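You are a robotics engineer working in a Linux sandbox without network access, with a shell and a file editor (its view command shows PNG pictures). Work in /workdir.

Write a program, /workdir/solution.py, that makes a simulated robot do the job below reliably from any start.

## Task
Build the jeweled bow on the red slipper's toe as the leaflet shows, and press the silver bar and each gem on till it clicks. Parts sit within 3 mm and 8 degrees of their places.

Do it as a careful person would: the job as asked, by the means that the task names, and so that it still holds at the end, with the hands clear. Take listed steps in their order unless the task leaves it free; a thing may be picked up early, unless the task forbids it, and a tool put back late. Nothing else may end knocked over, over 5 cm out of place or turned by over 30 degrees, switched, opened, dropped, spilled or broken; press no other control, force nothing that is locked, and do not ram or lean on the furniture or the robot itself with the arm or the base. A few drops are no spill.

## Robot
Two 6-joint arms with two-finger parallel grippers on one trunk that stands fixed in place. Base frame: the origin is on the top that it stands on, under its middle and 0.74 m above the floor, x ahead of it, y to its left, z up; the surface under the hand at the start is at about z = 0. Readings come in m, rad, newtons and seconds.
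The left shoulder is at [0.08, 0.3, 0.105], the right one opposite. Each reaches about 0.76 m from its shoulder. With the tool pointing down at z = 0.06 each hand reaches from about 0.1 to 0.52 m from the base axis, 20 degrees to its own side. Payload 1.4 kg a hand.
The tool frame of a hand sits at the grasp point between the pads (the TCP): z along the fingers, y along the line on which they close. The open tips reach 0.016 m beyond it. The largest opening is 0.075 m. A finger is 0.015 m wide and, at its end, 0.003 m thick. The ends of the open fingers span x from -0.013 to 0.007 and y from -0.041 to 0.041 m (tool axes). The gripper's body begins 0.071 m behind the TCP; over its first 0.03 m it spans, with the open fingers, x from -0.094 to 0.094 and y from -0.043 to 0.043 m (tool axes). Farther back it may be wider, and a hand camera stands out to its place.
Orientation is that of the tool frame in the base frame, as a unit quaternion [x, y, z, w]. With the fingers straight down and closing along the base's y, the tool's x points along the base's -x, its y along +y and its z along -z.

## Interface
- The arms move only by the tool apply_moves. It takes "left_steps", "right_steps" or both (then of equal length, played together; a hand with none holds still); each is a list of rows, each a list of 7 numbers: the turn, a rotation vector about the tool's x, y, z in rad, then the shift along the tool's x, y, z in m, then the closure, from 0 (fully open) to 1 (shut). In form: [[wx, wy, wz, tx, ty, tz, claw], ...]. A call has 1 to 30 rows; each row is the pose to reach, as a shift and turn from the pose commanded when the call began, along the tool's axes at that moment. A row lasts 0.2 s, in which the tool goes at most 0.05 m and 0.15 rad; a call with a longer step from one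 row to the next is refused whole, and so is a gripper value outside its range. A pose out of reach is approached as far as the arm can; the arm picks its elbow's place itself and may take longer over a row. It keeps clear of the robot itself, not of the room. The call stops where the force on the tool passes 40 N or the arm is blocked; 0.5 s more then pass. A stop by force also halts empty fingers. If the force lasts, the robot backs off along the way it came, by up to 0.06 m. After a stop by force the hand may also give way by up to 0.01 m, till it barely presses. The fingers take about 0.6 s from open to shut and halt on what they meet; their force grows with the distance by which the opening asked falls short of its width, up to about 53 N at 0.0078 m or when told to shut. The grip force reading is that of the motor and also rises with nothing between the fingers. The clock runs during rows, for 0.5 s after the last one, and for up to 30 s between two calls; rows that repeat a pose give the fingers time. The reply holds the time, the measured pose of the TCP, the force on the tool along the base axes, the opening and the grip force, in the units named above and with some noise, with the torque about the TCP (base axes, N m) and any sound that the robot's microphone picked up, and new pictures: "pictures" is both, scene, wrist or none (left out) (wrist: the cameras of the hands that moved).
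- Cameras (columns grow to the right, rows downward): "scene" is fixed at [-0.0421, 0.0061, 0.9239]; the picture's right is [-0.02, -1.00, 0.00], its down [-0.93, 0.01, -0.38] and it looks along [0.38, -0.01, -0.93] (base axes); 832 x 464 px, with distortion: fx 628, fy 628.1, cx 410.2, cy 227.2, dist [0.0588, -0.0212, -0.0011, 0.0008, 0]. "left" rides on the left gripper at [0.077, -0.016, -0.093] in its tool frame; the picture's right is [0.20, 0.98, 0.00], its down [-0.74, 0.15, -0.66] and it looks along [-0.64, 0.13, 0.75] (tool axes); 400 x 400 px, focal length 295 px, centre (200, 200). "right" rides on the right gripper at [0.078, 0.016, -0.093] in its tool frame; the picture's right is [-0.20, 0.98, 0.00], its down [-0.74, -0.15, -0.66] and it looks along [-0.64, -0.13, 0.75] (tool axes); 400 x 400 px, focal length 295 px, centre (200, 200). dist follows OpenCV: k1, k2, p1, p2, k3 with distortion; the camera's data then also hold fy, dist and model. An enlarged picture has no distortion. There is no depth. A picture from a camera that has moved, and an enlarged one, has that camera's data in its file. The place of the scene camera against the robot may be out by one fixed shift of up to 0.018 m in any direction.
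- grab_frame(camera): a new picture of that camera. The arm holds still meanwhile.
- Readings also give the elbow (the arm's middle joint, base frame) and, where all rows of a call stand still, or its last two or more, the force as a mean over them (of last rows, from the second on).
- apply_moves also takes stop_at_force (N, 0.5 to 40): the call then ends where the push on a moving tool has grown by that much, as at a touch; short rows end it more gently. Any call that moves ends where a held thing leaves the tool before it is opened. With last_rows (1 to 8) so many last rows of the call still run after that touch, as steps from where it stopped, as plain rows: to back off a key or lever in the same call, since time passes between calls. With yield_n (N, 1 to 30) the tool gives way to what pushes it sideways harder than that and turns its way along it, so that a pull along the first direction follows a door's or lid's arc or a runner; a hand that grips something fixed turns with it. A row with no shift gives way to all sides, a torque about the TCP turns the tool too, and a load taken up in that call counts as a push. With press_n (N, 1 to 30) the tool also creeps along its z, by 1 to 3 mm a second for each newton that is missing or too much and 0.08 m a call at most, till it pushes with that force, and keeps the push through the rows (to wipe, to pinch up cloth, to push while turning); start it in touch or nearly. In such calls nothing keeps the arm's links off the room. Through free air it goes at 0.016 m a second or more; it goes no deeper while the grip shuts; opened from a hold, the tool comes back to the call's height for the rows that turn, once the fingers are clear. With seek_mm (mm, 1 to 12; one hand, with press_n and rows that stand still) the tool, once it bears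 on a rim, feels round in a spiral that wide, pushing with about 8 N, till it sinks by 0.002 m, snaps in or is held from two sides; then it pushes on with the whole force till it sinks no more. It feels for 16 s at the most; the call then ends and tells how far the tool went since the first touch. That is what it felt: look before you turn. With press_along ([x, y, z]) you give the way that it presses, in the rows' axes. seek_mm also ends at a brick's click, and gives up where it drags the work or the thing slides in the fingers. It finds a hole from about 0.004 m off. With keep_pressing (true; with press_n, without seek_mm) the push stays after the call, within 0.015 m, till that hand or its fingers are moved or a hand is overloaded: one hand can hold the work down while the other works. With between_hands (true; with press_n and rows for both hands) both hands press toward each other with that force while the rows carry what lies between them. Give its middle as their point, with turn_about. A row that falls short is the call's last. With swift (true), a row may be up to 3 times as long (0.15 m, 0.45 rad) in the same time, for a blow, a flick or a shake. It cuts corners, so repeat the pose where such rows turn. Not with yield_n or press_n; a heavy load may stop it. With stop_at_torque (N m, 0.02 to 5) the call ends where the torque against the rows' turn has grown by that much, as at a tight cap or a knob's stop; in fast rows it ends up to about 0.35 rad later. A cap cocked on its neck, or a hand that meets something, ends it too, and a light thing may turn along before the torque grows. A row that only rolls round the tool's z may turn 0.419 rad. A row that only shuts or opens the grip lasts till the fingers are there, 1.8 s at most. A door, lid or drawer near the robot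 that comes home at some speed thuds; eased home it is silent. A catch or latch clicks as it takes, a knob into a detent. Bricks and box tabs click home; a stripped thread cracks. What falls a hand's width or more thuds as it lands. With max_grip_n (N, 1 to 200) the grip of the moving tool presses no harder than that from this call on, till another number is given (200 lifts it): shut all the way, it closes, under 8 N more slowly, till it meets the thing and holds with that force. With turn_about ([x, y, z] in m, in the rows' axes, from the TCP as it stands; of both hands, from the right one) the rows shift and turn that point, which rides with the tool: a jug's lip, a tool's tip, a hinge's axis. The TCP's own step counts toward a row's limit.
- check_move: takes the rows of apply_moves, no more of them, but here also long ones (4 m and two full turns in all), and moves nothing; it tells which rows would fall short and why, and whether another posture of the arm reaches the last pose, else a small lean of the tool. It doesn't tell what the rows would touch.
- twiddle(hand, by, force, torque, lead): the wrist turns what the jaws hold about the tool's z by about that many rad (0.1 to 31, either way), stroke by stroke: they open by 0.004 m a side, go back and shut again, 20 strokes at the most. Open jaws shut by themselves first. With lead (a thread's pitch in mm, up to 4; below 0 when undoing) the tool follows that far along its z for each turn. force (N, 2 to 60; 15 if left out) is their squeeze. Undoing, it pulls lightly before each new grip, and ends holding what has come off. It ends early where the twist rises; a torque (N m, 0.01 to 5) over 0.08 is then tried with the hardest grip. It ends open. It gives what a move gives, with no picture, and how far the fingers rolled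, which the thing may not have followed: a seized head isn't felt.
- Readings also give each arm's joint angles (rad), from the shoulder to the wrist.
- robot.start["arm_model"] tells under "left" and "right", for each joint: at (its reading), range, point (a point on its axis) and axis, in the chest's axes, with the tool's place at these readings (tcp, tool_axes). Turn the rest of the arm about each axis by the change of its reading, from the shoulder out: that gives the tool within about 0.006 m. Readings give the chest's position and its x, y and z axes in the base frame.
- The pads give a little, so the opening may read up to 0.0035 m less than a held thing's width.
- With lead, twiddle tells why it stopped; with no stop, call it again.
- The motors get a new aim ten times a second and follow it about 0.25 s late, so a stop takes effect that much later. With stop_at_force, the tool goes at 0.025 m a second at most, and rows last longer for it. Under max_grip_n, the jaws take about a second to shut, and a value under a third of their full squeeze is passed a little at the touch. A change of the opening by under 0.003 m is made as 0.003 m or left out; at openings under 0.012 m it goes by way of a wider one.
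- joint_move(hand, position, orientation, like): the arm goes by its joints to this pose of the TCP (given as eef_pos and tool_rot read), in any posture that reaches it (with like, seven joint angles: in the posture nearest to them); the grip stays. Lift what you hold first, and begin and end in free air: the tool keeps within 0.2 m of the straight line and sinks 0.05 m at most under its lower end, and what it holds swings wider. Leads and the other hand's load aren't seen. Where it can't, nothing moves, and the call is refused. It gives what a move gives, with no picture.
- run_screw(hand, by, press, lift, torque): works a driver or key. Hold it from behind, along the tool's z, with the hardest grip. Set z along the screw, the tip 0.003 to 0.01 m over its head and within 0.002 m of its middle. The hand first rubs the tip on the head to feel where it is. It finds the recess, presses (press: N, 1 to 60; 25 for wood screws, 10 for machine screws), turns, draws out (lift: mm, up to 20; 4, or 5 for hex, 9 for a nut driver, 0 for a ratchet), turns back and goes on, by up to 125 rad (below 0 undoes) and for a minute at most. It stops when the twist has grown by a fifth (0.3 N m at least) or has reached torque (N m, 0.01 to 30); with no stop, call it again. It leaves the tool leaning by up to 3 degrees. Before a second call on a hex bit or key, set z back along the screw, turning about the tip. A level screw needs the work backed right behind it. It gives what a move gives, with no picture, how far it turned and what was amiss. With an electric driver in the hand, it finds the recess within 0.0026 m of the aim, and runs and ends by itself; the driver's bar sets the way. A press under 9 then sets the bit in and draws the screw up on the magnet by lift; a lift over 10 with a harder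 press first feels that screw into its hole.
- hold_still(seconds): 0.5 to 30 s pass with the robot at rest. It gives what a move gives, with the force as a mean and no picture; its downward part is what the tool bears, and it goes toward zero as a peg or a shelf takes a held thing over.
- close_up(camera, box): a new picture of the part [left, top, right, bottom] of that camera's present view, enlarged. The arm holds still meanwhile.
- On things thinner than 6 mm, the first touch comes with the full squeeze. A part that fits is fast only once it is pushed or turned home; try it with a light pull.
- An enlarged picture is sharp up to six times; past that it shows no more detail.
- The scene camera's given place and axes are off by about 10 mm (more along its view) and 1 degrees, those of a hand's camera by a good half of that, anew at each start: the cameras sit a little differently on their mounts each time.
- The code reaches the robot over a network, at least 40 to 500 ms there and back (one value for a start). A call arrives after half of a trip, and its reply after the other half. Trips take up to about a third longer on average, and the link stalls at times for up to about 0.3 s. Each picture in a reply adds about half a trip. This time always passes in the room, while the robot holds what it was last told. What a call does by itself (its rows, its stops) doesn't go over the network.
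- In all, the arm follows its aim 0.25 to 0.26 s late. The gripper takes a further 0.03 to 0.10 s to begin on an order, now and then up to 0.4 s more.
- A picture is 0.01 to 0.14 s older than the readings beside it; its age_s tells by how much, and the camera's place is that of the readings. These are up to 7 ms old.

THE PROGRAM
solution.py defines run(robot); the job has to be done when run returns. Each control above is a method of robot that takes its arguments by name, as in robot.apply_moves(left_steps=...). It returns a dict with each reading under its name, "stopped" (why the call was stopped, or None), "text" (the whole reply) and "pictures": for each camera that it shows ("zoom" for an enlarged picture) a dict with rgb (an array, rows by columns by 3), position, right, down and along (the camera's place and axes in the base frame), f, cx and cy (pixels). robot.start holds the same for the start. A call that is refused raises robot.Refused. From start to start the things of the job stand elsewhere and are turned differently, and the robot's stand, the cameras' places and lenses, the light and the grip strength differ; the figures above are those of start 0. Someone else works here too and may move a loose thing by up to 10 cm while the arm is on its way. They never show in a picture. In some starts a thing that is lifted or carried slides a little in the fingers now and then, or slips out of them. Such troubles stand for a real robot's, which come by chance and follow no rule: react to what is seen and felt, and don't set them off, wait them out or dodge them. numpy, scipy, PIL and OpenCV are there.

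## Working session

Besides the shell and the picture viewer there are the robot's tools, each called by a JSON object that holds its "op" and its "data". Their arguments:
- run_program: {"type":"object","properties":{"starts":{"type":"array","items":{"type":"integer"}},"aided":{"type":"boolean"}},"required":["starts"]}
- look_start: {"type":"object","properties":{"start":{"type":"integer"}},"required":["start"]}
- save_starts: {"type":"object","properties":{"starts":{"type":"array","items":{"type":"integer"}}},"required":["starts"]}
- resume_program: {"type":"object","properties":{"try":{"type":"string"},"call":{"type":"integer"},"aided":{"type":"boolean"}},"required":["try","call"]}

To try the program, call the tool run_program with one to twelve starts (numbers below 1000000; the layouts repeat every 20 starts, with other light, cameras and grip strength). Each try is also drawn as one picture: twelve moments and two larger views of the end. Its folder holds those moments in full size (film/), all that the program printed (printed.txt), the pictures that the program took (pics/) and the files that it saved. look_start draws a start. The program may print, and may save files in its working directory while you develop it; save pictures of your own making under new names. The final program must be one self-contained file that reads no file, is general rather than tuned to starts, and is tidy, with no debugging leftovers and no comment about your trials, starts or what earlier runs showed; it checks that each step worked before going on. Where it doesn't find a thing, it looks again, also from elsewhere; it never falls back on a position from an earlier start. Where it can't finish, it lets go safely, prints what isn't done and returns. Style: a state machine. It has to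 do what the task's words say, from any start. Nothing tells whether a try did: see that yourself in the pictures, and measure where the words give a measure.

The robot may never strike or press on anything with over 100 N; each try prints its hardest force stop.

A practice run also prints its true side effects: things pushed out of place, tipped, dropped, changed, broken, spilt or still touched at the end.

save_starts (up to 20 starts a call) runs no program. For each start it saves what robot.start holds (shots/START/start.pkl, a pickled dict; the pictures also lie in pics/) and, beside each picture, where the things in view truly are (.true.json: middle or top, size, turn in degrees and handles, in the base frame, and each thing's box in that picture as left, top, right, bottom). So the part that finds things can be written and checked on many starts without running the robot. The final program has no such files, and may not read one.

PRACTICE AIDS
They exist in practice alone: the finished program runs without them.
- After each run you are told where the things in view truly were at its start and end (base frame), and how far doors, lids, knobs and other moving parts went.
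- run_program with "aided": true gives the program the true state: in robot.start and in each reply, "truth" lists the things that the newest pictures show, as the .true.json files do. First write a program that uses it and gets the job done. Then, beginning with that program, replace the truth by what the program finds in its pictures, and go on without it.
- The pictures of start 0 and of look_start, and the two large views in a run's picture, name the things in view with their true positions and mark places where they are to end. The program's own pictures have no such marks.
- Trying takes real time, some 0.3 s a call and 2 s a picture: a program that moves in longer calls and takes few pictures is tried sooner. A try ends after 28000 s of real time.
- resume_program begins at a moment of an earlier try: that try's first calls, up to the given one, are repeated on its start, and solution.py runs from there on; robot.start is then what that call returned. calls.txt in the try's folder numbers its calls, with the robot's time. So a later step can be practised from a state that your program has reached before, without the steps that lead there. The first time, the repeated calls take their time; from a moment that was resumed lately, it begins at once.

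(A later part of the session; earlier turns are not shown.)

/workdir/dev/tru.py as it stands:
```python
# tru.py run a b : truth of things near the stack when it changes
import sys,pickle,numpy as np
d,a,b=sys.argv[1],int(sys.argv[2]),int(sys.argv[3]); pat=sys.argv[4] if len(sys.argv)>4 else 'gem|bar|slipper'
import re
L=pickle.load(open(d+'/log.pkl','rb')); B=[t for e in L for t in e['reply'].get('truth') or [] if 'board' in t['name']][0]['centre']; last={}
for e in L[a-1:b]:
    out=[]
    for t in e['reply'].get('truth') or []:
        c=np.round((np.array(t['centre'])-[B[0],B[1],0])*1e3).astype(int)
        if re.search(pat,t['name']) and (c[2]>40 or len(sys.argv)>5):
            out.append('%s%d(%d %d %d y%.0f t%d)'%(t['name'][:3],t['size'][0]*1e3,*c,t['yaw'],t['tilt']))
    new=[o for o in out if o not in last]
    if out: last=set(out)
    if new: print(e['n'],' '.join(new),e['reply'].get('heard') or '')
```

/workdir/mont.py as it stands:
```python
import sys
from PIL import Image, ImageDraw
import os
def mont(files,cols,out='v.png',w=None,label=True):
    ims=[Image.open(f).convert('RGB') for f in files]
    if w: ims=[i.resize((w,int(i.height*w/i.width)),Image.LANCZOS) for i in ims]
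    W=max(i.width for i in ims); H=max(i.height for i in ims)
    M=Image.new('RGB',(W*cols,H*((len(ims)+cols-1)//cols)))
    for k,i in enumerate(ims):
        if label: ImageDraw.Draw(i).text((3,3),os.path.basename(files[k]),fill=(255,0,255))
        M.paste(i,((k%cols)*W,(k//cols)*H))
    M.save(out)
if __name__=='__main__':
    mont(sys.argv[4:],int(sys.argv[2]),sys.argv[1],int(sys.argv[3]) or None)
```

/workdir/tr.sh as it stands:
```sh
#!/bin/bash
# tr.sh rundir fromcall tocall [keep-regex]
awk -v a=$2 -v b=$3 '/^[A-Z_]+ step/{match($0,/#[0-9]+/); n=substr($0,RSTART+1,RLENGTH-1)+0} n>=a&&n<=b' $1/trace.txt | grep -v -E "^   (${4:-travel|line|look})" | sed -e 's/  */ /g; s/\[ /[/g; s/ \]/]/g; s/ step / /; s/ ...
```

View /workdir/runs/019_start0/film.png

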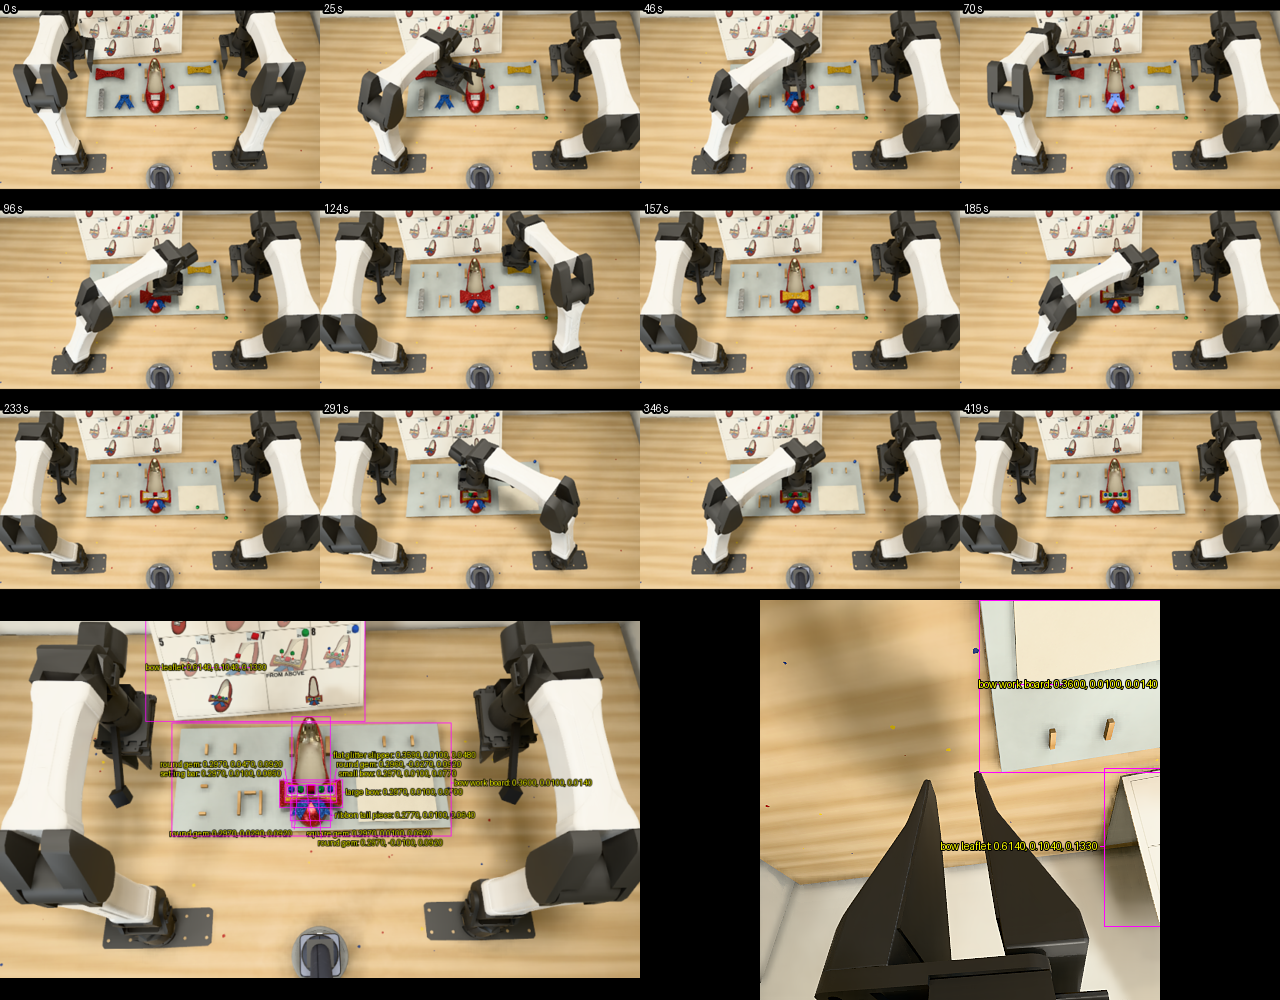

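```bash
cd /workdir; cp -r src keep/src_019; for d in runs/019_start12 runs/019_start0; do grep -E "^(RECOVER|TAMP|SET_DOWN|RETRY|SEARCH|END|EXAMINE)|!!|plan |HEARD|snap|NOT LOC" $d/trace.txt | cut -c1-150; done
```

```text
   plan left cost 1.4 tool x [-1.  0.  0.] z [ 0.  0. -1.] open 44 seat x [-1.  0.  0.] 0.1s
   plan left cost 2.0 tool x [-0. -1.  0.] z [ 0.  0. -1.] open 36 seat x [ 0.01 -1.    0.  ] 0.1s
   plan left cost 2.0 tool x [-0.  1.  0.] z [ 0.  0. -1.] open 34 seat x [0. 1. 0.] 0.2s
   plan left cost 2.0 tool x [-1.  0.  0.] z [ 0.  0. -1.] open 30 seat x [0.05 1.   0.  ] 0.1s
     push #70 [-0.37 -0.95 -4.34 -0.38  0.52 -0.01] F [-1.2  1.5 22. ] w 19.3  snap
SEARCH step 4 #73 t 176
SEARCH step 4 #75 t 181
SEARCH step 4 #76 t 186
   plan left cost 0.0 tool x [-1.    0.05  0.  ] z [-0. -0. -1.] open 26 seat x [-0.06 -1.    0.  ] 0.1s
     push #93 [-0.57  1.39 -2.14  0.32  0.42  0.08] F [-1.   0.7 16.7] w 14.8  snap
   plan left cost 0.2 tool x [ 0.99  0.13 -0.  ] z [-0. -0. -1.] open 24 seat x [-0.06 -1.    0.  ] 0.4s
     push #115 [-0.7   0.23 -1.91  0.23  0.34 -0.08] F [ 1.7  2.5 17.9] w 12.3  snap
   plan left cost 0.1 tool x [ 0.77  0.64 -0.  ] z [-0. -0. -1.] open 24 seat x [0.07 1.   0.  ] 0.7s
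     push #134 [-0.11  0.71 -2.41 -0.13  0.27  0.3 ] F [-0.6 -2.7 17.5] w 12.3  snap
   plan left cost 0.0 tool x [-0.05 -1.   -0.  ] z [-0.  0. -1.] open 23 seat x [-0.07 -1.    0.  ] 0.7s
     push #154 [-0.56 -1.23 -2.05 -0.02  0.29 -0.19] F [ 1.1  2.1 17.1] w 11.3  snap
   plan right cost 5.1 tool x [ 0.07 -0.76 -0.64] z [-0.06  0.64 -0.77] open 21 rest [ -69.19 -236.4    17.2 ] tilt 15 0.7s
SET_DOWN step 8 #171 t 424
   plan left cost 0.0 tool x [-0.87  0.49  0.  ] z [-0.  0. -1.] open 23 seat x [0.07 1.   0.  ] 0.6s
     push #193 [-0.25  0.8  -2.11 -0.05  0.2   0.37] F [-0.8 -4.5 16.4] w 11.3  snap
END step 9 calls 197 pics 78 t 486.9 cpu 29 real 867
   plan left cost 1.8 tool x [-1.  0.  0.] z [ 0.  0. -1.] open 44 seat x [-1.  0.  0.] 0.1s
   plan left cost 2.4 tool x [-0. -1.  0.] z [ 0.  0. -1.] open 36 seat x [0.01 1.   0.  ] 0.1s
   plan right cost 4.0 tool x [-0.   -0.98 -0.17] z [ 0.    0.17 -0.98] open 34 seat x [-0.01 -0.98 -0.17] 0.1s
   plan left cost 2.5 tool x [-1.  0.  0.] z [ 0.  0. -1.] open 30 seat x [0.02 1.   0.  ] 0.1s
     push #76 [-1.38 -1.11 -4.67  0.54  0.63 -0.08] F [-1.4  0.9 24.1] w 18.9  snap
   plan left cost 0.7 tool x [-0.45  0.88 -0.17] z [ 0.08 -0.15 -0.98] open 26 seat x [ 0.01  0.98 -0.17] 0.2s
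     push #95 [-0.3  -0.05 -3.41  0.4   0.29 -0.17] F [ 1.6 -3.7 17.6] w 14.8  snap
   plan right cost 1.0 tool x [-0.71 -0.69 -0.17] z [ 0.12  0.12 -0.98] open 24 seat x [-0.01 -0.98 -0.17] 0.3s
     push #115 [ 1.58 -2.05 -2.67 -0.6  -0.2  -0.1 ] F [-1.9 -0.4 16. ] w 12.2  snap
   plan right cost 0.7 tool x [-0.58 -0.8  -0.17] z [ 0.1   0.14 -0.98] open 24 seat x [-0.01 -0.98 -0.17] 1.5s
     push #134 [-1.08  1.81 -2.56  0.08  0.04  0.19] F [-0.8 -2.3 16.6] w 12.2  snap
   plan left cost 0.1 tool x [-0.1 -1.  -0. ] z [-0.  0. -1.] open 23 seat x [0.02 1.   0.  ] 0.3s
     push #156 [-2.04 -3.8  -3.45 -0.36  0.38 -0.55] F [-1.3  3.1 15.1] w 11.3  snap
   plan right cost 0.7 tool x [-0.49 -0.86 -0.17] z [ 0.09  0.15 -0.98] open 23 seat x [-0.02 -0.98 -0.17] 0.6s
     push #178 [-1.27  2.06 -2.75  0.06  0.21  0.18] F [-5.4 -5.8 14.8] w 11.3  snap
END step 9 calls 182 pics 71 t 419.2 cpu 25 real 804
```

{"op": "run_program", "data": {"starts": [15,8,13,5,11,1], "aided": true}}

```text
start 15: the program ran to its end; ended at 801 s after 287 calls; force stops 0; side effects: none; picture: runs/020_start15/film.png
truly, at the start (base frame, m): ribbon tail piece middle [0.245, 0.435, 0.023], turned -90.0 degrees; large bow middle [0.375, 0.5, 0.024], turned -90.0 degrees; small bow middle [0.385, 0.12, 0.023], turned -90.0 degrees; setting bar middle [0.26, 0.53, 0.024], turned 0.0 degrees; square gem middle [0.458, 0.251, 0.006], turned 177.0 degrees; round gem middle [0.201, 0.178, 0.02], turned -109.0 degrees; round gem middle [0.211, 0.219, 0.02], turned -82.0 degrees; round gem middle [0.237, 0.107, 0.021], turned -109.0 degrees; round gem middle [0.451, 0.481, 0.006], turned 75.0 degrees; flat glitter slipper middle [0.31, 0.31, 0.048], turned -90.0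 degrees; bow work board middle [0.31, 0.31, 0.014], turned -90.0 degrees
truly, at the end (base frame, m): ribbon tail piece middle [0.227, 0.308, 0.064], turned -90.0 degrees; large bow middle [0.247, 0.308, 0.07], turned -90.0 degrees; small bow middle [0.247, 0.308, 0.077], turned -89.0 degrees; setting bar middle [0.247, 0.308, 0.085], turned -90.0 degrees; square gem middle [0.247, 0.308, 0.092], turned 0.0 degrees; round gem middle [0.247, 0.289, 0.092], turned 166.0 degrees; round gem middle [0.247, 0.328, 0.092], turned 76.0 degrees; round gem middle [0.247, 0.271, 0.092], turned -74.0 degrees; round gem middle [0.247, 0.345, 0.092], turned -14.0 degrees; flat glitter slipper middle [0.309, 0.309, 0.048], turned -89.0 degrees; bow work board middle [0.31, 0.31, 0.014], turned -90.0 degrees

start 8: the program ran to its end; ended at 589 s after 230 calls; force stops 0; side effects: none; picture: runs/020_start8/film.png
truly, at the start (base frame, m): ribbon tail piece middle [0.195, 0.435, 0.023], turned -90.0 degrees; large bow middle [0.325, 0.5, 0.024], turned -90.0 degrees; small bow middle [0.335, 0.12, 0.023], turned -90.0 degrees; setting bar middle [0.21, 0.53, 0.024], turned 0.0 degrees; square gem middle [0.407, 0.121, 0.006], turned 12.0 degrees; round gem middle [0.272, 0.04, 0.018], turned 137.0 degrees; round gem middle [0.163, 0.085, 0.021], turned 157.0 degrees; round gem middle [0.18, 0.235, 0.018], turned -137.0 degrees; round gem middle [0.289, 0.243, 0.018], turned 135.0 degrees; bow leaflet middle [0.517, 0.297, 0.133], turned -91.0 degrees; flat glitter slipper middle [0.26, 0.31, 0.048], turned -90.0 degrees; bow work board middle [0.26, 0.31, 0.014], turned -90.0 degrees
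truly, at the end (base frame, m): ribbon tail piece middle [0.176, 0.312, 0.064], turned -92.0 degrees; large bow middle [0.196, 0.312, 0.07], turned -90.0 degrees; small bow middle [0.196, 0.312, 0.077], turned 89.0 degrees; setting bar middle [0.196, 0.312, 0.085], turned 90.0 degrees; square gem middle [0.196, 0.312, 0.092], turned -180.0 degrees; round gem middle [0.196, 0.331, 0.092], turned 14.0 degrees; round gem middle [0.196, 0.292, 0.092], turned 45.0 degrees; round gem middle [0.196, 0.275, 0.092], turned 45.0 degrees; round gem middle [0.196, 0.349, 0.092], turned -74.0 degrees; flat glitter slipper middle [0.258, 0.311, 0.048], turned -90.0 degrees; bow work board middle [0.26, 0.31, 0.014], turned -90.0 degrees; bow leaflet middle [0.517, 0.297, 0.133], turned -91.0 degrees
Setback: the blue gem is not where it was
Setback: the left arm has no free way
Setback: the hand did not get the blue gem
Setback: the blue gem is not where it was

start 13: the program ran to its end; ended at 551 s after 237 calls; force stops 0; side effects: none; picture: runs/020_start13/film.png
truly, at the start (base frame, m): ribbon tail piece middle [0.295, 0.335, 0.023], turned -90.0 degrees; large bow middle [0.425, 0.4, 0.024], turned -90.0 degrees; small bow middle [0.435, 0.02, 0.023], turned -90.0 degrees; setting bar middle [0.31, 0.43, 0.024], turned 0.0 degrees; square gem middle [0.351, 0.031, 0.021], turned 41.0 degrees; round gem middle [0.389, -0.025, 0.018], turned -8.0 degrees; round gem middle [0.402, -0.129, 0.006], turned 6.0 degrees; round gem middle [0.225, -0.061, 0.006], turned 57.0 degrees; round gem middle [0.511, 0.123, 0.007], turned 127.0 degrees; flat glitter slipper middle [0.36, 0.21, 0.048], turned -90.0 degrees; bow work board middle [0.36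, 0.21, 0.014], turned -90.0 degrees; bow leaflet middle [0.615, 0.158, 0.133], turned -91.0 degrees
truly, at the end (base frame, m): ribbon tail piece middle [0.28, 0.211, 0.064], turned -91.0 degrees; large bow middle [0.3, 0.211, 0.07], turned -91.0 degrees; small bow middle [0.3, 0.211, 0.077], turned -91.0 degrees; setting bar middle [0.3, 0.211, 0.085], turned -91.0 degrees; square gem middle [0.3, 0.211, 0.092], turned 89.0 degrees; round gem middle [0.3, 0.192, 0.092], turned -166.0 degrees; round gem middle [0.3, 0.231, 0.092], turned -45.0 degrees; round gem middle [0.299, 0.174, 0.092], turned 133.0 degrees; round gem middle [0.301, 0.248, 0.092], turned -45.0 degrees; flat glitter slipper middle [0.362, 0.21, 0.048], turned -91.0 degrees; bow work board middle [0.36, 0.21, 0.014], turned -90.0 degrees; bow leaflet middle [0.615, 0.158, 0.133], turned -91.0 degrees

start 5: the program ran to its end; ended at 631 s after 254 calls; force stops 0; side effects: none; picture: runs/020_start5/film.png
truly, at the start (base frame, m): ribbon tail piece middle [0.245, 0.335, 0.023], turned -90.0 degrees; large bow middle [0.375, 0.4, 0.024], turned -90.0 degrees; small bow middle [0.385, 0.02, 0.023], turned -90.0 degrees; setting bar middle [0.26, 0.43, 0.024], turned 0.0 degrees; square gem middle [0.373, 0.31, 0.018], turned 18.0 degrees; round gem middle [0.327, -0.043, 0.018], turned -29.0 degrees; round gem middle [0.22, 0.119, 0.02], turned -125.0 degrees; round gem middle [0.314, 0.272, 0.018], turned -60.0 degrees; flat glitter slipper middle [0.31, 0.21, 0.048], turned -90.0 degrees; bow work board middle [0.31, 0.21, 0.014], turned -90.0 degrees; bow leaflet middle [0.559, 0.336, 0.133], turned -93.0 degrees
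truly, at the end (base frame, m): ribbon tail piece middle [0.229, 0.21, 0.064], turned -90.0 degrees; large bow middle [0.249, 0.21, 0.07], turned -90.0 degrees; small bow middle [0.249, 0.21, 0.077], turned -90.0 degrees; setting bar middle [0.249, 0.21, 0.085], turned -89.0 degrees; square gem middle [0.249, 0.21, 0.092], turned -89.0 degrees; round gem middle [0.249, 0.19, 0.092], turned 51.0 degrees; round gem middle [0.249, 0.229, 0.092], turned 18.0 degrees; round gem middle [0.25, 0.173, 0.092], turned -104.0 degrees; round gem middle [0.248, 0.247, 0.092], turned 106.0 degrees; flat glitter slipper middle [0.311, 0.21, 0.048], turned -90.0 degrees; bow work board middle [0.31, 0.21, 0.014], turned -90.0 degrees; bow leaflet middle [0.559, 0.336, 0.133], turned -93.0 degrees

start 11: the program ran to its end; ended at 515 s after 207 calls; force stops 0; side effects: none; picture: runs/020_start11/film.png
truly, at the start (base frame, m): ribbon tail piece middle [0.245, 0.435, 0.023], turned -90.0 degrees; large bow middle [0.375, 0.5, 0.024], turned -90.0 degrees; small bow middle [0.385, 0.12, 0.023], turned -90.0 degrees; setting bar middle [0.26, 0.53, 0.024], turned 0.0 degrees; square gem middle [0.326, 0.171, 0.019], turned -40.0 degrees; round gem middle [0.211, 0.134, 0.021], turned 93.0 degrees; round gem middle [0.207, 0.227, 0.018], turned -169.0 degrees; round gem middle [0.199, 0.098, 0.02], turned 102.0 degrees; round gem middle [0.367, 0.214, 0.018], turned -11.0 degrees; flat glitter slipper middle [0.31, 0.31, 0.048], turned -90.0 degrees; bow work board middle [0.31, 0.31, 0.014], turned -90.0 degrees
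truly, at the end (base frame, m): ribbon tail piece middle [0.229, 0.309, 0.064], turned -89.0 degrees; large bow middle [0.249, 0.309, 0.07], turned -88.0 degrees; small bow middle [0.249, 0.309, 0.077], turned -89.0 degrees; setting bar middle [0.248, 0.309, 0.085], turned -88.0 degrees; square gem middle [0.248, 0.309, 0.092], turned 2.0 degrees; round gem middle [0.249, 0.29, 0.092], turned 77.0 degrees; round gem middle [0.248, 0.329, 0.092], turned 47.0 degrees; round gem middle [0.249, 0.272, 0.092], turned 168.0 degrees; round gem middle [0.247, 0.346, 0.092], turned 137.0 degrees; flat glitter slipper middle [0.31, 0.31, 0.048], turned -89.0 degrees; bow work board middle [0.31, 0.31, 0.014], turned -90.0 degrees

start 1: the program ran to its end; ended at 596 s after 228 calls; force stops 0; side effects: none; picture: runs/020_start1/film.png
truly, at the start (base frame, m): ribbon tail piece middle [0.295, 0.285, 0.023], turned -90.0 degrees; large bow middle [0.425, 0.35, 0.024], turned -90.0 degrees; small bow middle [0.435, -0.03, 0.023], turned -90.0 degrees; setting bar middle [0.31, 0.38, 0.024], turned 0.0 degrees; square gem middle [0.464, 0.072, 0.018], turned -28.0 degrees; round gem middle [0.374, -0.11, 0.018], turned 36.0 degrees; round gem middle [0.256, -0.074, 0.021], turned 160.0 degrees; round gem middle [0.232, -0.037, 0.006], turned -79.0 degrees; round gem middle [0.376, 0.034, 0.018], turned 90.0 degrees; flat glitter slipper middle [0.36, 0.16, 0.048], turned -90.0 degrees; bow work board middle [0.36, 0.16, 0.014], turned -90.0 degrees; bow leaflet middle [0.611, 0.13, 0.133], turned -92.0 degrees
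truly, at the end (base frame, m): ribbon tail piece middle [0.279, 0.161, 0.064], turned -91.0 degrees; large bow middle [0.299, 0.16, 0.07], turned 89.0 degrees; small bow middle [0.299, 0.16, 0.077], turned -91.0 degrees; setting bar middle [0.299, 0.161, 0.085], turned -90.0 degrees; square gem middle [0.299, 0.161, 0.092], turned -90.0 degrees; round gem middle [0.299, 0.18, 0.092], turned -14.0 degrees; round gem middle [0.299, 0.141, 0.092], turned 45.0 degrees; round gem middle [0.299, 0.124, 0.092], turned -105.0 degrees; round gem middle [0.299, 0.198, 0.092], turned -104.0 degrees; flat glitter slipper middle [0.361, 0.16, 0.048], turned -91.0 degrees; bow work board middle [0.36, 0.16, 0.014], turned -90.0 degrees; bow leaflet middle [0.611, 0.13, 0.133], turned -92.0 degrees
```

```bash
cd /workdir; ls runs/020_start8 | grep -v '^o[0-9]'; cat > ov.sh <<'EOF'
#!/bin/bash
for d in "$@"; do echo "== $d"; grep -E "^(RECOVER|TAMP|SET_DOWN|RETRY|SEARCH|END|EXAMINE)|!!|plan .*(rest|cost ([4-9]|[0-9][0-9]))|HEARD|NOT LOC|SHORT|hunt" $d/trace.txt | sed -E 's/tool x.*open/open/; s/  */ /g' | cut -c1-130; grep -E "^INSERT" $d/trace.txt | awk '{c[$3]++} END{printf "inserts:"; for(i=0;i<9;i++) printf " %d",c[i]; print ""}'; done
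EOF
chmod +x ov.sh; ./ov.sh runs/020_*
```

```text
calls.txt
film
film.png
log.pkl
meas.pkl
pics
printed.txt
sights.pkl
solution.py
start.pkl
trace.txt
== runs/020_start1
 plan left cost 6.0 open 34 seat x [-0. 0.94 -0.34] 0.0s
EXAMINE step 6 #138 t 363
 #142 HEARD snap STOPPED None w 21.5
 plan right cost 22.1 open 21 rest [ -65.6 -139.4 22.9] tilt 95 0.5s
SET_DOWN step 7 #151 t 391
 plan left cost 4.9 open 21 rest [ -71.4 -135.81 17.2 ] tilt 15 1.1s
SET_DOWN step 7 #164 t 430
 plan right cost 6.3 open 21 rest [ -69.58 -236.56 17.2 ] tilt 15 0.7s
SET_DOWN step 8 #198 t 520
EXAMINE step 8 #222 t 586
 #226 HEARD snap STOPPED None w 20.5
END step 9 calls 228 pics 93 t 596.1 cpu 35 real 1025
inserts: 1 1 1 1 1 1 1 1 1
== runs/020_start11
 plan left cost 0.8 open 26 rest [ -30. -235. 15.9] tilt 0 0.4s
SET_DOWN step 4 #82 t 202
EXAMINE step 5 #127 t 322
 #131 HEARD snap STOPPED None w 21.3
 plan left cost 0.0 open 23 rest [ -30. -175. 15.9] tilt 0 1.8s
SET_DOWN step 8 #183 t 464
END step 9 calls 207 pics 86 t 515.3 cpu 35 real 881
inserts: 1 1 1 1 1 1 1 1 1
== runs/020_start13
 plan left cost 6.3 open 24 seat x [ 0. 0.87 -0.5 ] 0.4s
EXAMINE step 6 #138 t 330
TAMP step 6 #145 t 336
 plan left cost 21.4 open 21 rest [ -71.61 -161.01 22.9 ] tilt 95 0.4s
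SET_DOWN step 7 #165 t 383
 plan left cost 20.5 open 21 rest [ -65.6 -159.4 22.9] tilt 95 0.8s
SET_DOWN step 7 #177 t 410
 plan left cost 2.9 open 21 rest [ -71.4 -155.81 17.2 ] tilt 15 1.1s
SET_DOWN step 7 #189 t 435
END step 9 calls 237 pics 97 t 551.1 cpu 34 real 957
inserts: 1 1 1 1 1 1 1 1 1
== runs/020_start15
 plan left cost 35.3 open 24 rest [ -31.33 -139.95 27.56] tilt 125 0.5s
SET_DOWN step 4 #80 t 227
 plan left cost 20.9 open 24 rest [ -24.61 -138.11 24.61] tilt 95 0.5s
SET_DOWN step 4 #95 t 275
 plan left cost 3.5 open 24 rest [ -31.4 -135.81 17.63] tilt 15 0.4s
SET_DOWN step 4 #108 t 308
 plan left cost 1.6 open 24 rest [ -29.86 -135.53 16.38] tilt 5 0.9s
SET_DOWN step 5 #144 t 410
 plan left cost 0.9 open 24 rest [ -30. -135. 15.9] tilt 0 1.5s
SET_DOWN step 6 #181 t 514
 plan left cost 25.5 open 21 rest [ -31.56 -140.83 24.16] tilt 105 0.9s
SET_DOWN step 7 #213 t 595
 plan left cost 20.9 open 21 rest [ -24.61 -138.11 22.9 ] tilt 95 0.8s
SET_DOWN step 7 #226 t 632
 plan left cost 4.1 open 21 rest [ -31.4 -135.81 17.2 ] tilt 15 0.9s
SET_DOWN step 7 #238 t 663
END step 9 calls 287 pics 121 t 801.3 cpu 51 real 1293
inserts: 1 1 1 1 1 1 1 1 1
== runs/020_start5
 plan left cost 2.1 open 22 rest [ -50.47 -155.27 16.38] tilt 5 0.9s
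SET_DOWN step 5 #109 t 262
EXAMINE step 7 #172 t 413
 plan right cost 51.0 open 21 rest [ -67.99 -178.48 27.56] tilt 140 13.5s
SET_DOWN step 8 #198 t 489
 plan left cost 20.7 open 21 rest [ -65.6 -159.4 22.9] tilt 95 1.6s
SET_DOWN step 8 #214 t 533
 plan left cost 2.5 open 21 rest [ -71.4 -155.81 17.2 ] tilt 15 1.0s
SET_DOWN step 8 #226 t 560
END step 9 calls 254 pics 106 t 630.7 cpu 55 real 1104
inserts: 1 1 1 4 1 1 1 2 1
== runs/020_start8
 plan right cost 27.0 open 24 rest [-126.98 -340.23 10.93] tilt 105 0.4s
SET_DOWN step 4 #87 t 212
 plan left cost 3.0 open 24 rest [ -31.4 -175.81 17.63] tilt 15 0.5s
SET_DOWN step 4 #100 t 247
 !! Trouble('the blue gem is not where it was')
RECOVER step 8 #190 t 468
 !! Trouble('the left arm has no free way')
RECOVER step 8 #193 t 480
 #199 SHORT ["left hand out of reach, approached as far as the arm can: row 5 (row 5: the arm would meet the robot's body; short b
 #200 SHORT ["left hand out of reach, approached as far as the arm can: row 1 (row 1: the arm would meet the robot's body; short b
 !! Trouble('the hand did not get the blue gem')
RECOVER step 8 #201 t 499
 !! Trouble('the blue gem is not where it was')
RECOVER step 8 #207 t 520
END step 9 calls 230 pics 93 t 588.9 cpu 46 real 946
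inserts: 1 1 1 1 1 1 1 1 1
```

```bash
cd /workdir; ./tr.sh runs/020_start8 180 230 xxx; grep SHORT runs/020_start8/trace.txt; python3 dev/tru.py runs/020_start8 170 230 gem all
```

```text
INSERT 7 #180
 feel #181 r 0.7 [-0.6 0.8 -2.0 0.2 0.5 -0.3] F [1.1 -0.8 0.4]
PRESS 7 #181
 push #182 [-0.8 -0.3 -1.0 -0.0 0.3 0.0] F [0.2 2.3 9.5] w 11.2 
 push #183 [-1.3 -0.3 -2.4 -0. 0.7 -0.3] F [0.6 2.1 16.] w 11.2 snap
 push #184 [-0.0 -0.7 -1.3 -0.1 0.1 -0.2] F [2.1 -0.3 0.5] w 11.2 
RELEASE 7 #184
 line #186 l to [-63.6 37.8 130.5] off [-1.6 -0.2 -5. 0.1 0.5 -0.3] F [-0.7 -0.9 -2.5] w 20.3 
LOCATE 8 #186
 travel #187 l to [-89.5 -87.0 90.6] off [0.0 -0.4 1.1 -0.4 -0.0 -0.1] F [-0.1 -0.6 0.1] w 50.3 
 look o070 left 0.9 238 moved [-0.3 -0.5 -0.3 0.0 0.1 -0.1] 
 gem_pose blue gem 1 mid [-79.8 -74.7 17.8] tilt 0 az 0 miss 0.2 lead 0.46
 thing o071 blue gem 0.9 195 moved [0.1 -0.1 0. 0. 0.0 -1.8] at [-79.7 -74.9 17.8] tilt 0 yaw 13
THINK 8 #188
 plan left cost 0.4 tool x [0.0 1. 0.] z [-0. 0. -1.] open 23 seat x [-0.0 1. 0.] 0.5s
APPROACH 8 #188
 travel #190 l to [-79.7 -74.9 62.4] off [-0.5 -0.7 2.0 -0.0 -0.7 0.0] F [-0.3 -1.5 2.3] w 22.3 
 look o072 left 1.0 249 moved [-0.1 -1.0 0.1 -0.0 0.0 0.0] 
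 !! Trouble('the blue gem is not where it was')
RECOVER 8 #190
LOCATE 8 #190
 travel #192 l to [-89.7 -88.5 90.9] off [0.1 -0.3 2.5 -0.1 -0.7 -0.] F [-0.7 -1.2 1.8] w 50.3 
 look o073 left 0.9 244 moved [-0.5 -1.1 -0.6 -0.0 0.0 -0.1] 
 gem_pose blue gem 2 mid [-79.8 -74.7 17.8] tilt 0 az 0 miss 0.2 lead 0.49
 thing o074 blue gem 0.9 196 moved [0.1 -0.1 0. 0. 0.0 -2.0] at [-79.7 -74.8 17.8] tilt 0 yaw 13
THINK 8 #193
 plan left cost 1.4 tool x [0.5 0.8 0.1] z [0.0 0.1 -0.9] open 23 seat x [-0.0 0.9 0.1] 0.7s
APPROACH 8 #193
 !! Trouble('the left arm has no free way')
RECOVER 8 #193
LOCATE 8 #193
 travel #194 l to [-89.7 -88.4 90.9] off [-0.1 -0.4 1.6 -0.0 -0.4 -0.2] F [-0.9 -0.7 1.3] w 50.3 
 look o075 left 0.9 241 moved [0.2 0.0 0.0 -0.0 -0.0 0.0] 
 gem_pose blue gem 2 mid [-79.9 -74.8 17.8] tilt 0 az 0 miss 0.2 lead 0.50
 thing o076 blue gem 0.9 198 moved [0.0 -0.2 0.0 0. 0.0 -1.8] at [-79.9 -75.0 17.8] tilt 0 yaw 13
THINK 8 #195
 plan left cost 2.8 tool x [-0.4 0.8 0.1] z [-0.0 0.1 -0.9] open 23 seat x [-0.0 0.9 0.1] 0.7s
APPROACH 8 #195
 travel #197 l to [-78.6 -77.5 62.9] off [0.8 0.0 3.2 0.1 -0.6 0.1] F [-1.1 -0.6 1.3] w 22.3 
 look o077 left 0.9 246 moved [1.3 -0.9 0.1 -0. -0.1 0.1] 
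 gem_pose blue gem 2 mid [-79.9 -75.0 18.0] tilt 0 az 0 miss 0.3 lead 0.42
 thing o078 blue gem 0.9 234 moved [0.2 -0.1 0.0 0.0 0.0 0.2] at [-79.7 -75.2 17.8] tilt 0 yaw 13
PICK 8 #198
 #199 SHORT ["left hand out of reach, approached as far as the arm can: row 5 (row 5: the arm would meet the robot's body; short by 0.005 m and 0.035 
 settle #199 l to [-78.4 -77.7 32.9] off [1.4 -1.7 5.9 -0.3 -0.4 -0.0] F [0.3 0.6 0.7] w 22.3 
 #200 SHORT ["left hand out of reach, approached as far as the arm can: row 1 (row 1: the arm would meet the robot's body; short by 0.005 m and 0.035 
 settle #200 l to [-78.4 -77.7 32.9] off [1.3 -1.7 5.8 -0.3 -0.3 0.0] F [0.2 0.6 2.2] w 22.3 
 !! Trouble('the hand did not get the blue gem')
RECOVER 8 #201
 line #202 l to [-76.2 -80.0 70.7] off [-0.9 0.3 0.4 0.1 0.2 -0.] F [2. -2.3 -0.3] w 0.0 
LOCATE 8 #202
 travel #204 l to [-89.7 -88.8 90.9] off [0.7 -2.4 4.5 -0.6 -0.0 -0.3] F [0.5 -0.8 1.4] w 49.6 
 look o079 left 0.9 241 moved [0.0 -1.2 -0.4 -0.0 -0. -0.1] 
 gem_pose blue gem 2 mid [-79.7 -74.9 18.4] tilt 0 az 0 miss 0.3 lead 0.40
 thing o080 blue gem 0.9 196 moved [0.4 0.3 0.0 0. 0.0 -1.1] at [-79.2 -74.6 17.8] tilt 0 yaw 14
THINK 8 #205
 plan left cost 3.4 tool x [0.0 1. 0.] z [-0. 0. -1.] open 23 seat x [-0.0 1. 0.] 0.6s
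APPROACH 8 #205
 travel #207 l to [-79.2 -74.6 62.4] off [1.0 0.3 6.3 0.0 -0.9 0.0] F [-0.1 -0.7 2.3] w 22.6 
 look o081 left 0.9 248 moved [0.1 -0.3 0.1 0.0 -0.0 0.1] 
 !! Trouble('the blue gem is not where it was')
RECOVER 8 #207
LOCATE 8 #207
 travel #209 l to [-89.2 -88.2 90.9] off [-0.9 -1.6 5.8 -0.3 -0.0 -0.3] F [-0.4 1. 1.] w 49.6 
 look o082 left 0.9 235 moved [0.0 0.0 -0.2 0.0 -0.0 0.0] 
 gem_pose blue gem 2 mid [-79.3 -74.4 17.8] tilt 0 az 0 miss 0.2 lead 0.46
 thing o083 blue gem 0.9 186 moved [0.2 -0.1 0. 0.0 0.0 -1.4] at [-79.1 -74.6 17.8] tilt 0 yaw 14
THINK 8 #210
 plan left cost 3.8 tool x [0.0 0.9 0.3] z [0.0 0.3 -0.9] open 23 seat x [0.0 -0.9 0.3] 0.6s
APPROACH 8 #210
 travel #212 l to [-79.3 -80.1 62.9] off [0.9 -1.5 7.2 -0.3 -1.2 -0.0] F [-0.6 -1.2 1.9] w 22.6 
 look o084 left 1.0 236 moved [0.3 -0.4 0.1 -0.0 -0.0 -0.1] 
 thing o085 blue gem 0.9 175 moved [-0.0 -0.1 0. 0. -0. -0.0] at [-79.2 -74.7 17.8] tilt 0 yaw 13
PICK 8 #213
 settle #214 l to [-79.3 -80.2 32.9] off [0.2 0.2 4.8 -0.1 -0.2 -0.1] F [0.1 -2.2 0.2] w 22.6 
 settle #215 l to [-79.3 -80.2 32.9] off [-0.2 0.6 0.2 0.1 -0.2 0.1] F [0.6 0.3 -0.3] w 22.6 
 line #217 l to [-79.3 -80.2 62.9] off [-1.0 2.3 -4.2 0.6 0.0 0.2] F [-1.6 1.9 -2.5] w 11.2 
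BRING 8 #217
 travel #219 l to [-62.2 -31.0 131.6] off [-0.3 0.9 0.4 0.7 -0.1 -0.5] F [2.6 -1. -0.2] w 11.2 
ALIGN 8 #219
 settle #220 l to [-62.2 -31.0 116.6] off [-0.7 -0.1 -0.3 0.0 0.0 0.0] F [-0.3 0.2 0.6] w 11.2 
 look o086 left 0.9 246 moved [0.9 -0.2 -0.4 -0.0 -0.1 0.1] 
 held o087 0.7 114 moved [-0.9 0.1 -0.8 0.3 -0.8 -0.5] at [-3.9 0.1 21.1]
 stack o088 0.7 102 plate [-63.3 0.6 1.5]
 stack o089 0.4 51 plate [-63.3 0.5 1.6]
 stack o090 0.4 63 plate [-62.9 0.5 2.2]
 settle #223 l to [-61.9 -31.9 111.1] off [-0.6 0.2 0.3 0.1 -0.1 -0.0] F [-0.4 0.5 0.1] w 11.2 
INSERT 8 #223
 feel #224 r 0.7 [-0.6 1.0 -2.1 0.7 0.3 0.1] F [1.1 1.2 2.1]
PRESS 8 #224
 push #225 [-0.2 2.3 -1.7 0.8 -0.0 -0.1] F [1.1 -0.3 11.7] w 11.2 
 push #226 [-0.5 3.0 -3.2 1.2 -0.0 0.0] F [1.7 -2.4 16.8] w 11.2 snap
 push #227 [-0.5 -0.2 -1.1 0.2 0.1 -0.0] F [-0.9 3.6 0.8] w 11.2 
RELEASE 8 #227
 line #229 l to [-61.9 -31.9 131.1] off [-1.4 -0.1 -3.5 0.4 0.6 -0.0] F [-1.9 0.5 -3.5] w 20.3 
FINISH 9 #229
 travel #230 l to [44.6 -13.7 192.5] off [-4.0 -0.5 0.0 -0.3 0.2 0.7] F [-1.9 1. -1.6] w 20.3 
ribbon True [-82.9 0.8 64.5]
large bow True [-62.9 1.3 70.5]
small bow True [-62.9 1.3 77.]
silver bar True [-62.9 1.3 84.]
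red gem True [-62.9 1.3 91.7]
green gem True [-63.3 20.7 91.7]
green gem True [-62.5 -18.0 91.7]
blue gem True [-63.7 38.5 91.7]
blue gem True [-62.0 -35.8 91.7]
   #199 SHORT ["left hand out of reach, approached as far as the arm can: row 5 (row 5: the arm would meet the robot's body; short by 0.005 m and 0.035 rad)"]
   #200 SHORT ["left hand out of reach, approached as far as the arm can: row 1 (row 1: the arm would meet the robot's body; short by 0.005 m and 0.035 rad)"]
170 squ16(-63 1 92 y-179 t0) rou14(-63 20 92 y15 t0) rou14(-63 -19 92 y46 t0) rou13(-80 -75 18 y-137 t0) rou13(29 -67 18 y135 t0) 
173 rou13(29 -67 19 y135 t0) 
174 rou13(25 -66 44 y135 t1) 
175 rou13(-53 29 120 y-96 t0) 
176 rou13(-60 38 118 y-75 t0) 
177 rou13(-63 38 103 y-74 t0) 
180 rou13(-64 37 97 y-73 t0) 
181 rou14(-64 20 92 y15 t0) rou13(-64 38 94 y-73 t1) 
182 squ16(-64 1 92 y-179 t0) rou13(-65 38 93 y-73 t1) 
183 rou13(-64 38 92 y-73 t1) snap
184 squ16(-63 1 92 y-179 t0) 
185 rou13(-64 38 92 y-73 t0) 
201 rou13(-79 -75 18 y-137 t0) 
216 rou13(-80 -75 19 y-137 t0) 
217 rou13(-81 -73 44 y-137 t1) 
218 rou13(-100 -48 113 y-14 t13) 
219 rou13(-62 -35 118 y46 t1) 
220 rou13(-62 -35 102 y46 t0) 
223 rou13(-63 -36 98 y45 t1) 
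224 squ16(-64 1 92 y-180 t0) rou14(-64 21 92 y14 t0) rou14(-64 -18 92 y45 t0) rou13(-63 -36 94 y45 t0) rou13(-64 38 92 y-74 t0) 
225 rou13(-63 -36 93 y45 t0) 
226 squ16(-64 2 92 y-180 t0) rou13(-64 -35 92 y45 t0) rou13(-64 39 92 y-74 t0) snap
```

```bash
cd /workdir && ./tr.sh runs/020_start1 130 146; ./tr.sh runs/020_start11 119 133;  ./tr.sh runs/020_start13 130 156; ./tr.sh runs/020_start5 160 200
```

```text
INSERT 6 #133
 feel #134 r 0.7 [0.4 -0.6 -1.4 -0.3 0.1 -0.0] F [-2.4 1.2 0.8]
PRESS 6 #134
 push #135 [-0.1 -0.2 -0.6 -0.1 0.2 0.0] F [-0.1 0. 10.5] w 12.2 
 push #136 [0.0 0.5 -1.7 0.0 0.4 0.2] F [0.6 -1.4 18.4] w 12.2 
 push #137 [-0.0 0.4 -2.1 -0.0 0.5 0.4] F [-1. 0.2 24.1] w 12.2 
 push #138 [-0.0 1.2 -0.9 -0.0 0.2 0.1] F [-2.2 2.2 -0.7] w 12.2 
EXAMINE 6 #138
 held o053 0.8 86 moved [0.1 -0.0 -0.0 0.1 0.0 30.0] at [-0.0 -0.0 19.6]
 stack o054 0.8 200 plate [-61.1 0.7 0.0]
RELEASE 6 #141
 #142 HEARD snap STOPPED None w 21.5
LOCATE 7 #143
 gem_pose blue gem 1 mid [15.6 -126.3 17.8] tilt 90 az 0 miss 0.2 lead 0.67
 thing o056 blue gem 0.9 181 moved [-0.1 0.0 0.0 0. -0. -0.2] at [15.5 -126.3 17.8] tilt 90 yaw 90
THINK 7 #145
 plan right cost 22.1 tool x [-0.9 0. -0.1] z [0.1 -0. -0.9] open 21 rest [-65.6 -139.4 22.9] tilt 95 0.5s
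APPROACH 7 #146
 gem_pose blue gem 2 mid [16.5 -128.2 14.5] tilt 90 az 0 miss 0.2 lead 0.75
 thing o058 blue gem 0.9 184 moved [-1.0 -0.0 0.9 0.1 1.4 0.1] at [15.4 -128.2 15.3] tilt 91 yaw 95
INSERT 5 #122
 feel #123 r 0.7 [-0.2 0.6 -2.0 0.4 0.3 -0.1] F [-3. -0.6 0.6]
PRESS 5 #123
 push #124 [0.1 0.3 -0.8 0.1 0.1 0.1] F [-1. 2.1 10.4] w 12.3 
 push #125 [0.2 -0.4 -1.6 0.0 0.3 0.0] F [0.5 2.5 18.] w 12.3 
 push #126 [-0.0 -0.4 -3.6 0.0 0.5 0.0] F [-0.7 2.8 23.1] w 12.3 
 push #127 [-0.3 -0.6 -0.9 -0.0 -0.1 0.0] F [-1.7 -0.8 -1.6] w 12.3 
EXAMINE 5 #127
 held o053 0.7 73 moved [0.5 0.0 -0.1 1.0 2.4 28.8] at [0.1 0.2 20.1]
 stack o054 0.7 140 plate [-62.8 0.3 0.6]
RELEASE 5 #130
 #131 HEARD snap STOPPED None w 21.3
LOCATE 6 #132
 gem_pose green gem 1 mid [-98.7 -176.4 21.1] tilt 0 az 0 miss 0.2 lead 0.40
 thing o056 green gem 0.9 191 moved [0.0 -0.1 0. -0.0 -0. -1.5] at [-98.6 -176.5 21.1] tilt 0 yaw 3
INSERT 6 #133
 feel #134 r 0.7 [0.1 -0.2 -1.0 -0.2 0.2 0.0] F [-1.4 -0.3 2.4]
PRESS 6 #134
 push #135 [-0.3 -0.4 -0.7 -0.1 0.1 0.0] F [-0.4 -0.5 11.5] w 12.2 
 push #136 [0.2 0.5 -0.9 0.0 0.2 0.1] F [-0.2 -2.4 17.7] w 12.2 
 push #137 [-0.5 0.8 -2.3 0.0 0.3 0.1] F [-0.2 -2.7 23.7] w 12.2 
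 push #138 [0.2 0.6 0.0 0.0 -0.0 0.0] F [-0.9 1.1 -0.1] w 12.2 
EXAMINE 6 #138
 held o053 0.8 130 moved [-0.0 -0.0 -0.0 0.4 -0.2 0.9] at [0.4 0.0 18.2]
 stack o054 0.8 170 plate [-61.2 0.7 -1.2]
RELEASE 6 #141
CHECK 6 #143
 settle #144 l to [-62.0 -18.8 131.2] off [-1.1 0.4 -0.8 0.1 0.2 0.1] F [-2.2 0.9 -1.4] w 60.4 
 stack o056 0.7 175 plate [-61.0 -0.2 -0.8]
 thing o057 green gem 0.8 66 moved [0.1 -1.5 0.1 -1.7 -0.6 1.0] at [-61.6 -20.0 92.8] tilt 2 yaw -135
TAMP 6 #145
 settle #147 l to [-61.3 -19.6 120.] off [-0.0 -0.5 0.4 -0.1 0.0 0.0] F [0.8 -0.2 0.] w 0.0 
 settle #148 l to [-61.3 -19.6 113.] off [1.4 0.2 3.3 -0.1 -0.4 0.0] F [-1.3 0.5 0.] w 0.0 
 push #149 [0.5 -0.5 -1.4 -0.2 0.1 0.0] F [-1.6 -0.8 9.6] w 0.0 
 push #150 [1.1 0.1 -2.5 -0.3 0.2 0.1] F [-1.2 0.1 17.3] w 0.0 
 push #151 [0.9 0.0 -4.0 -0.3 0.4 0.1] F [-0.7 -0.9 23.9] w 0.0 snap
 push #152 [0.7 0.3 -1.2 -0.3 -0.0 0.1] F [0.9 -1.3 1.8] w 0.0 
LOCATE 7 #153
 gem_pose blue gem 1 mid [150.8 -87.6 7.0] tilt 150 az -164 miss 0.6 lead 0.17
 thing o060 blue gem 0.9 239 moved [0.5 -0.3 -0.4 1.8 7.5 -4.1] at [150.6 -87.6 7.0] tilt 143 yaw 15
 gem_pose blue gem 2 mid [150.5 -87.2 7.5] tilt 142 az -173 miss 0.7 lead 0.36
 gem_pose blue gem 1 mid [150.7 -87.2 6.8] tilt 142 az -173 miss 0.6 lead 0.33
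 thing o062 blue gem 0.9 175 moved [-0.5 -0.2 0.2 2.9 -1.3 4.4] at [150.0 -87.5 7.6] tilt 144 yaw 13
 gem_pose blue gem 2 mid [150.5 -87.2 7.4] tilt 142 az -173 miss 0.7 lead 0.36
 gem_pose blue gem 1 mid [150.9 -87.6 7.0] tilt 150 az -164 miss 0.6 lead 0.11
 thing o064 blue gem 0.9 241 moved [-0.1 -0.0 -0.0 3.1 0. 4.7] at [150.5 -87.3 7.4] tilt 143 yaw 14
BRING 7 #161
ALIGN 7 #163
 settle #164 l to [-62.5 36.5 115.8] off [-0.0 -0.0 0.0 0.0 0.0 -0.3] F [-1.3 0.5 -0.8] w 11.3 
 held o067 0.6 80 moved [-0.0 0.1 -0.3 0.3 3.2 1.5] at [0.4 0.1 20.5]
 held o068 0.7 81 moved [0.2 0.0 -0.3 1.3 5.5 1.2] at [0.7 0.0 20.5]
 stack o069 0.8 116 plate [-60.9 0.4 1.1]
 settle #167 l to [-61.9 38.3 110.5] off [0.2 -0.0 0.1 0.2 -0.0 0.1] F [0.6 0. -0.5] w 11.3 
INSERT 7 #167
 feel #168 r 0.7 [1.4 -0.2 0.1 -0.0 -0.2 -0.0] F [-2.1 1.8 2.9]
PRESS 7 #168
 push #169 [0.1 -0.8 -0.8 -0.0 0.0 -0.0] F [-1.6 0.8 10.9] w 11.3 
 push #170 [-0.3 -1.8 -1.0 -0.0 -0.0 -0.2] F [0.9 0.4 18.5] w 11.3 
 push #171 [-0.9 -2.8 -2.8 0.0 0.0 -0.4] F [-1.7 2.8 23.4] w 11.3 
 push #172 [-0.5 0. -0.1 0.2 -0.4 -0.2] F [-2. -0.5 -1.3] w 11.3 
EXAMINE 7 #172
 held o071 0.5 82 moved [-0.0 -0.2 -0.1 0.1 -2.0 -1.9] at [0.4 -0.0 20.3]
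 held o072 0.6 95 moved [1.6 -0.6 -1.8 0.2 0. -3.2] at [2.1 -0.5 18.6]
 stack o073 0.8 91 plate [-61.1 0.4 1.0]
INSERT 7 #175
 feel #176 r 1.5 [0.7 1.1 -0.1 0.0 -0.0 -0.1] F [-1.6 -0.2 1.4]
PRESS 7 #176
 push #177 [-0.6 -3.4 -2.1 -0.8 0.6 0.1] F [0.9 1.1 9.2] w 11.3 
 push #178 [-1.0 -4.2 -3.5 -0.8 0.4 -0.1] F [-1.6 3.3 16.2] w 11.3 snap
 push #179 [-0.1 -1.8 -2.6 -0.3 0.1 0.1] F [3.4 -0.1 -0.1] w 11.3 
RELEASE 7 #179
LOCATE 8 #181
 gem_pose blue gem 1 mid [-126.8 -204. 6.2] tilt 180 az -0 miss 0.7 lead 0.04
 thing o075 blue gem 0.9 183 moved [0.3 0.1 0.0 0.0 -0.0 0.6] at [-126.5 -203.8 6.2] tilt 180 yaw 168
 gem_pose blue gem 2 mid [-126.5 -203.6 6.9] tilt 180 az -0 miss 0.6 lead 0.08
 thing o077 blue gem 0.9 201 moved [0.2 -0.1 0.0 0.0 0.0 0.4] at [-126.3 -203.8 6.2] tilt 180 yaw 168
 gem_pose blue gem 2 mid [-126.1 -203.4 6.9] tilt 180 az -0 miss 0.4 lead 0.13
 thing o081 blue gem 0.9 205 moved [0.1 0.5 0.0 -0.0 0.0 0.4] at [-126. -202.9 6.2] tilt 180 yaw 168
THINK 8 #193
 plan right cost 51.0 tool x [1. 0.0 -0.] z [-0. -0. -1.] open 21 rest [-67.9 -178.4 27.5] tilt 140 13.5s
APPROACH 8 #193
 thing o083 blue gem 0.9 175 moved [-0.3 -0.2 0.0 0.0 -0. 0.1] at [-126.3 -203.1 6.2] tilt 180 yaw 168
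PICK 8 #195
 settle #196 r to [-126.3 -203.1 20.0] off [0.6 0.5 0.6 0.2 0.0 -0.1] F [1.4 3.8 0.7] w 21.1 
SET_DOWN 8 #198
 held o085 0.9 145 moved [0.3 -0.1 -0.0 -0.1 2.3 -0.3] at [-0.1 -0.1 7.9]
 settle #201 r to [-65.2 -183.2 32.7] off [0.7 0.1 -0.3 -0.0 0.1 -0.1] F [1.2 0.8 0.1] w 11.3 
```

```bash
cd /workdir && python3 mont.py v.png 3 500 runs/020_start8/o070_look.jpg runs/020_start8/o072_look.jpg runs/020_start8/o084_look.jpg
```

```text
(no output)
```

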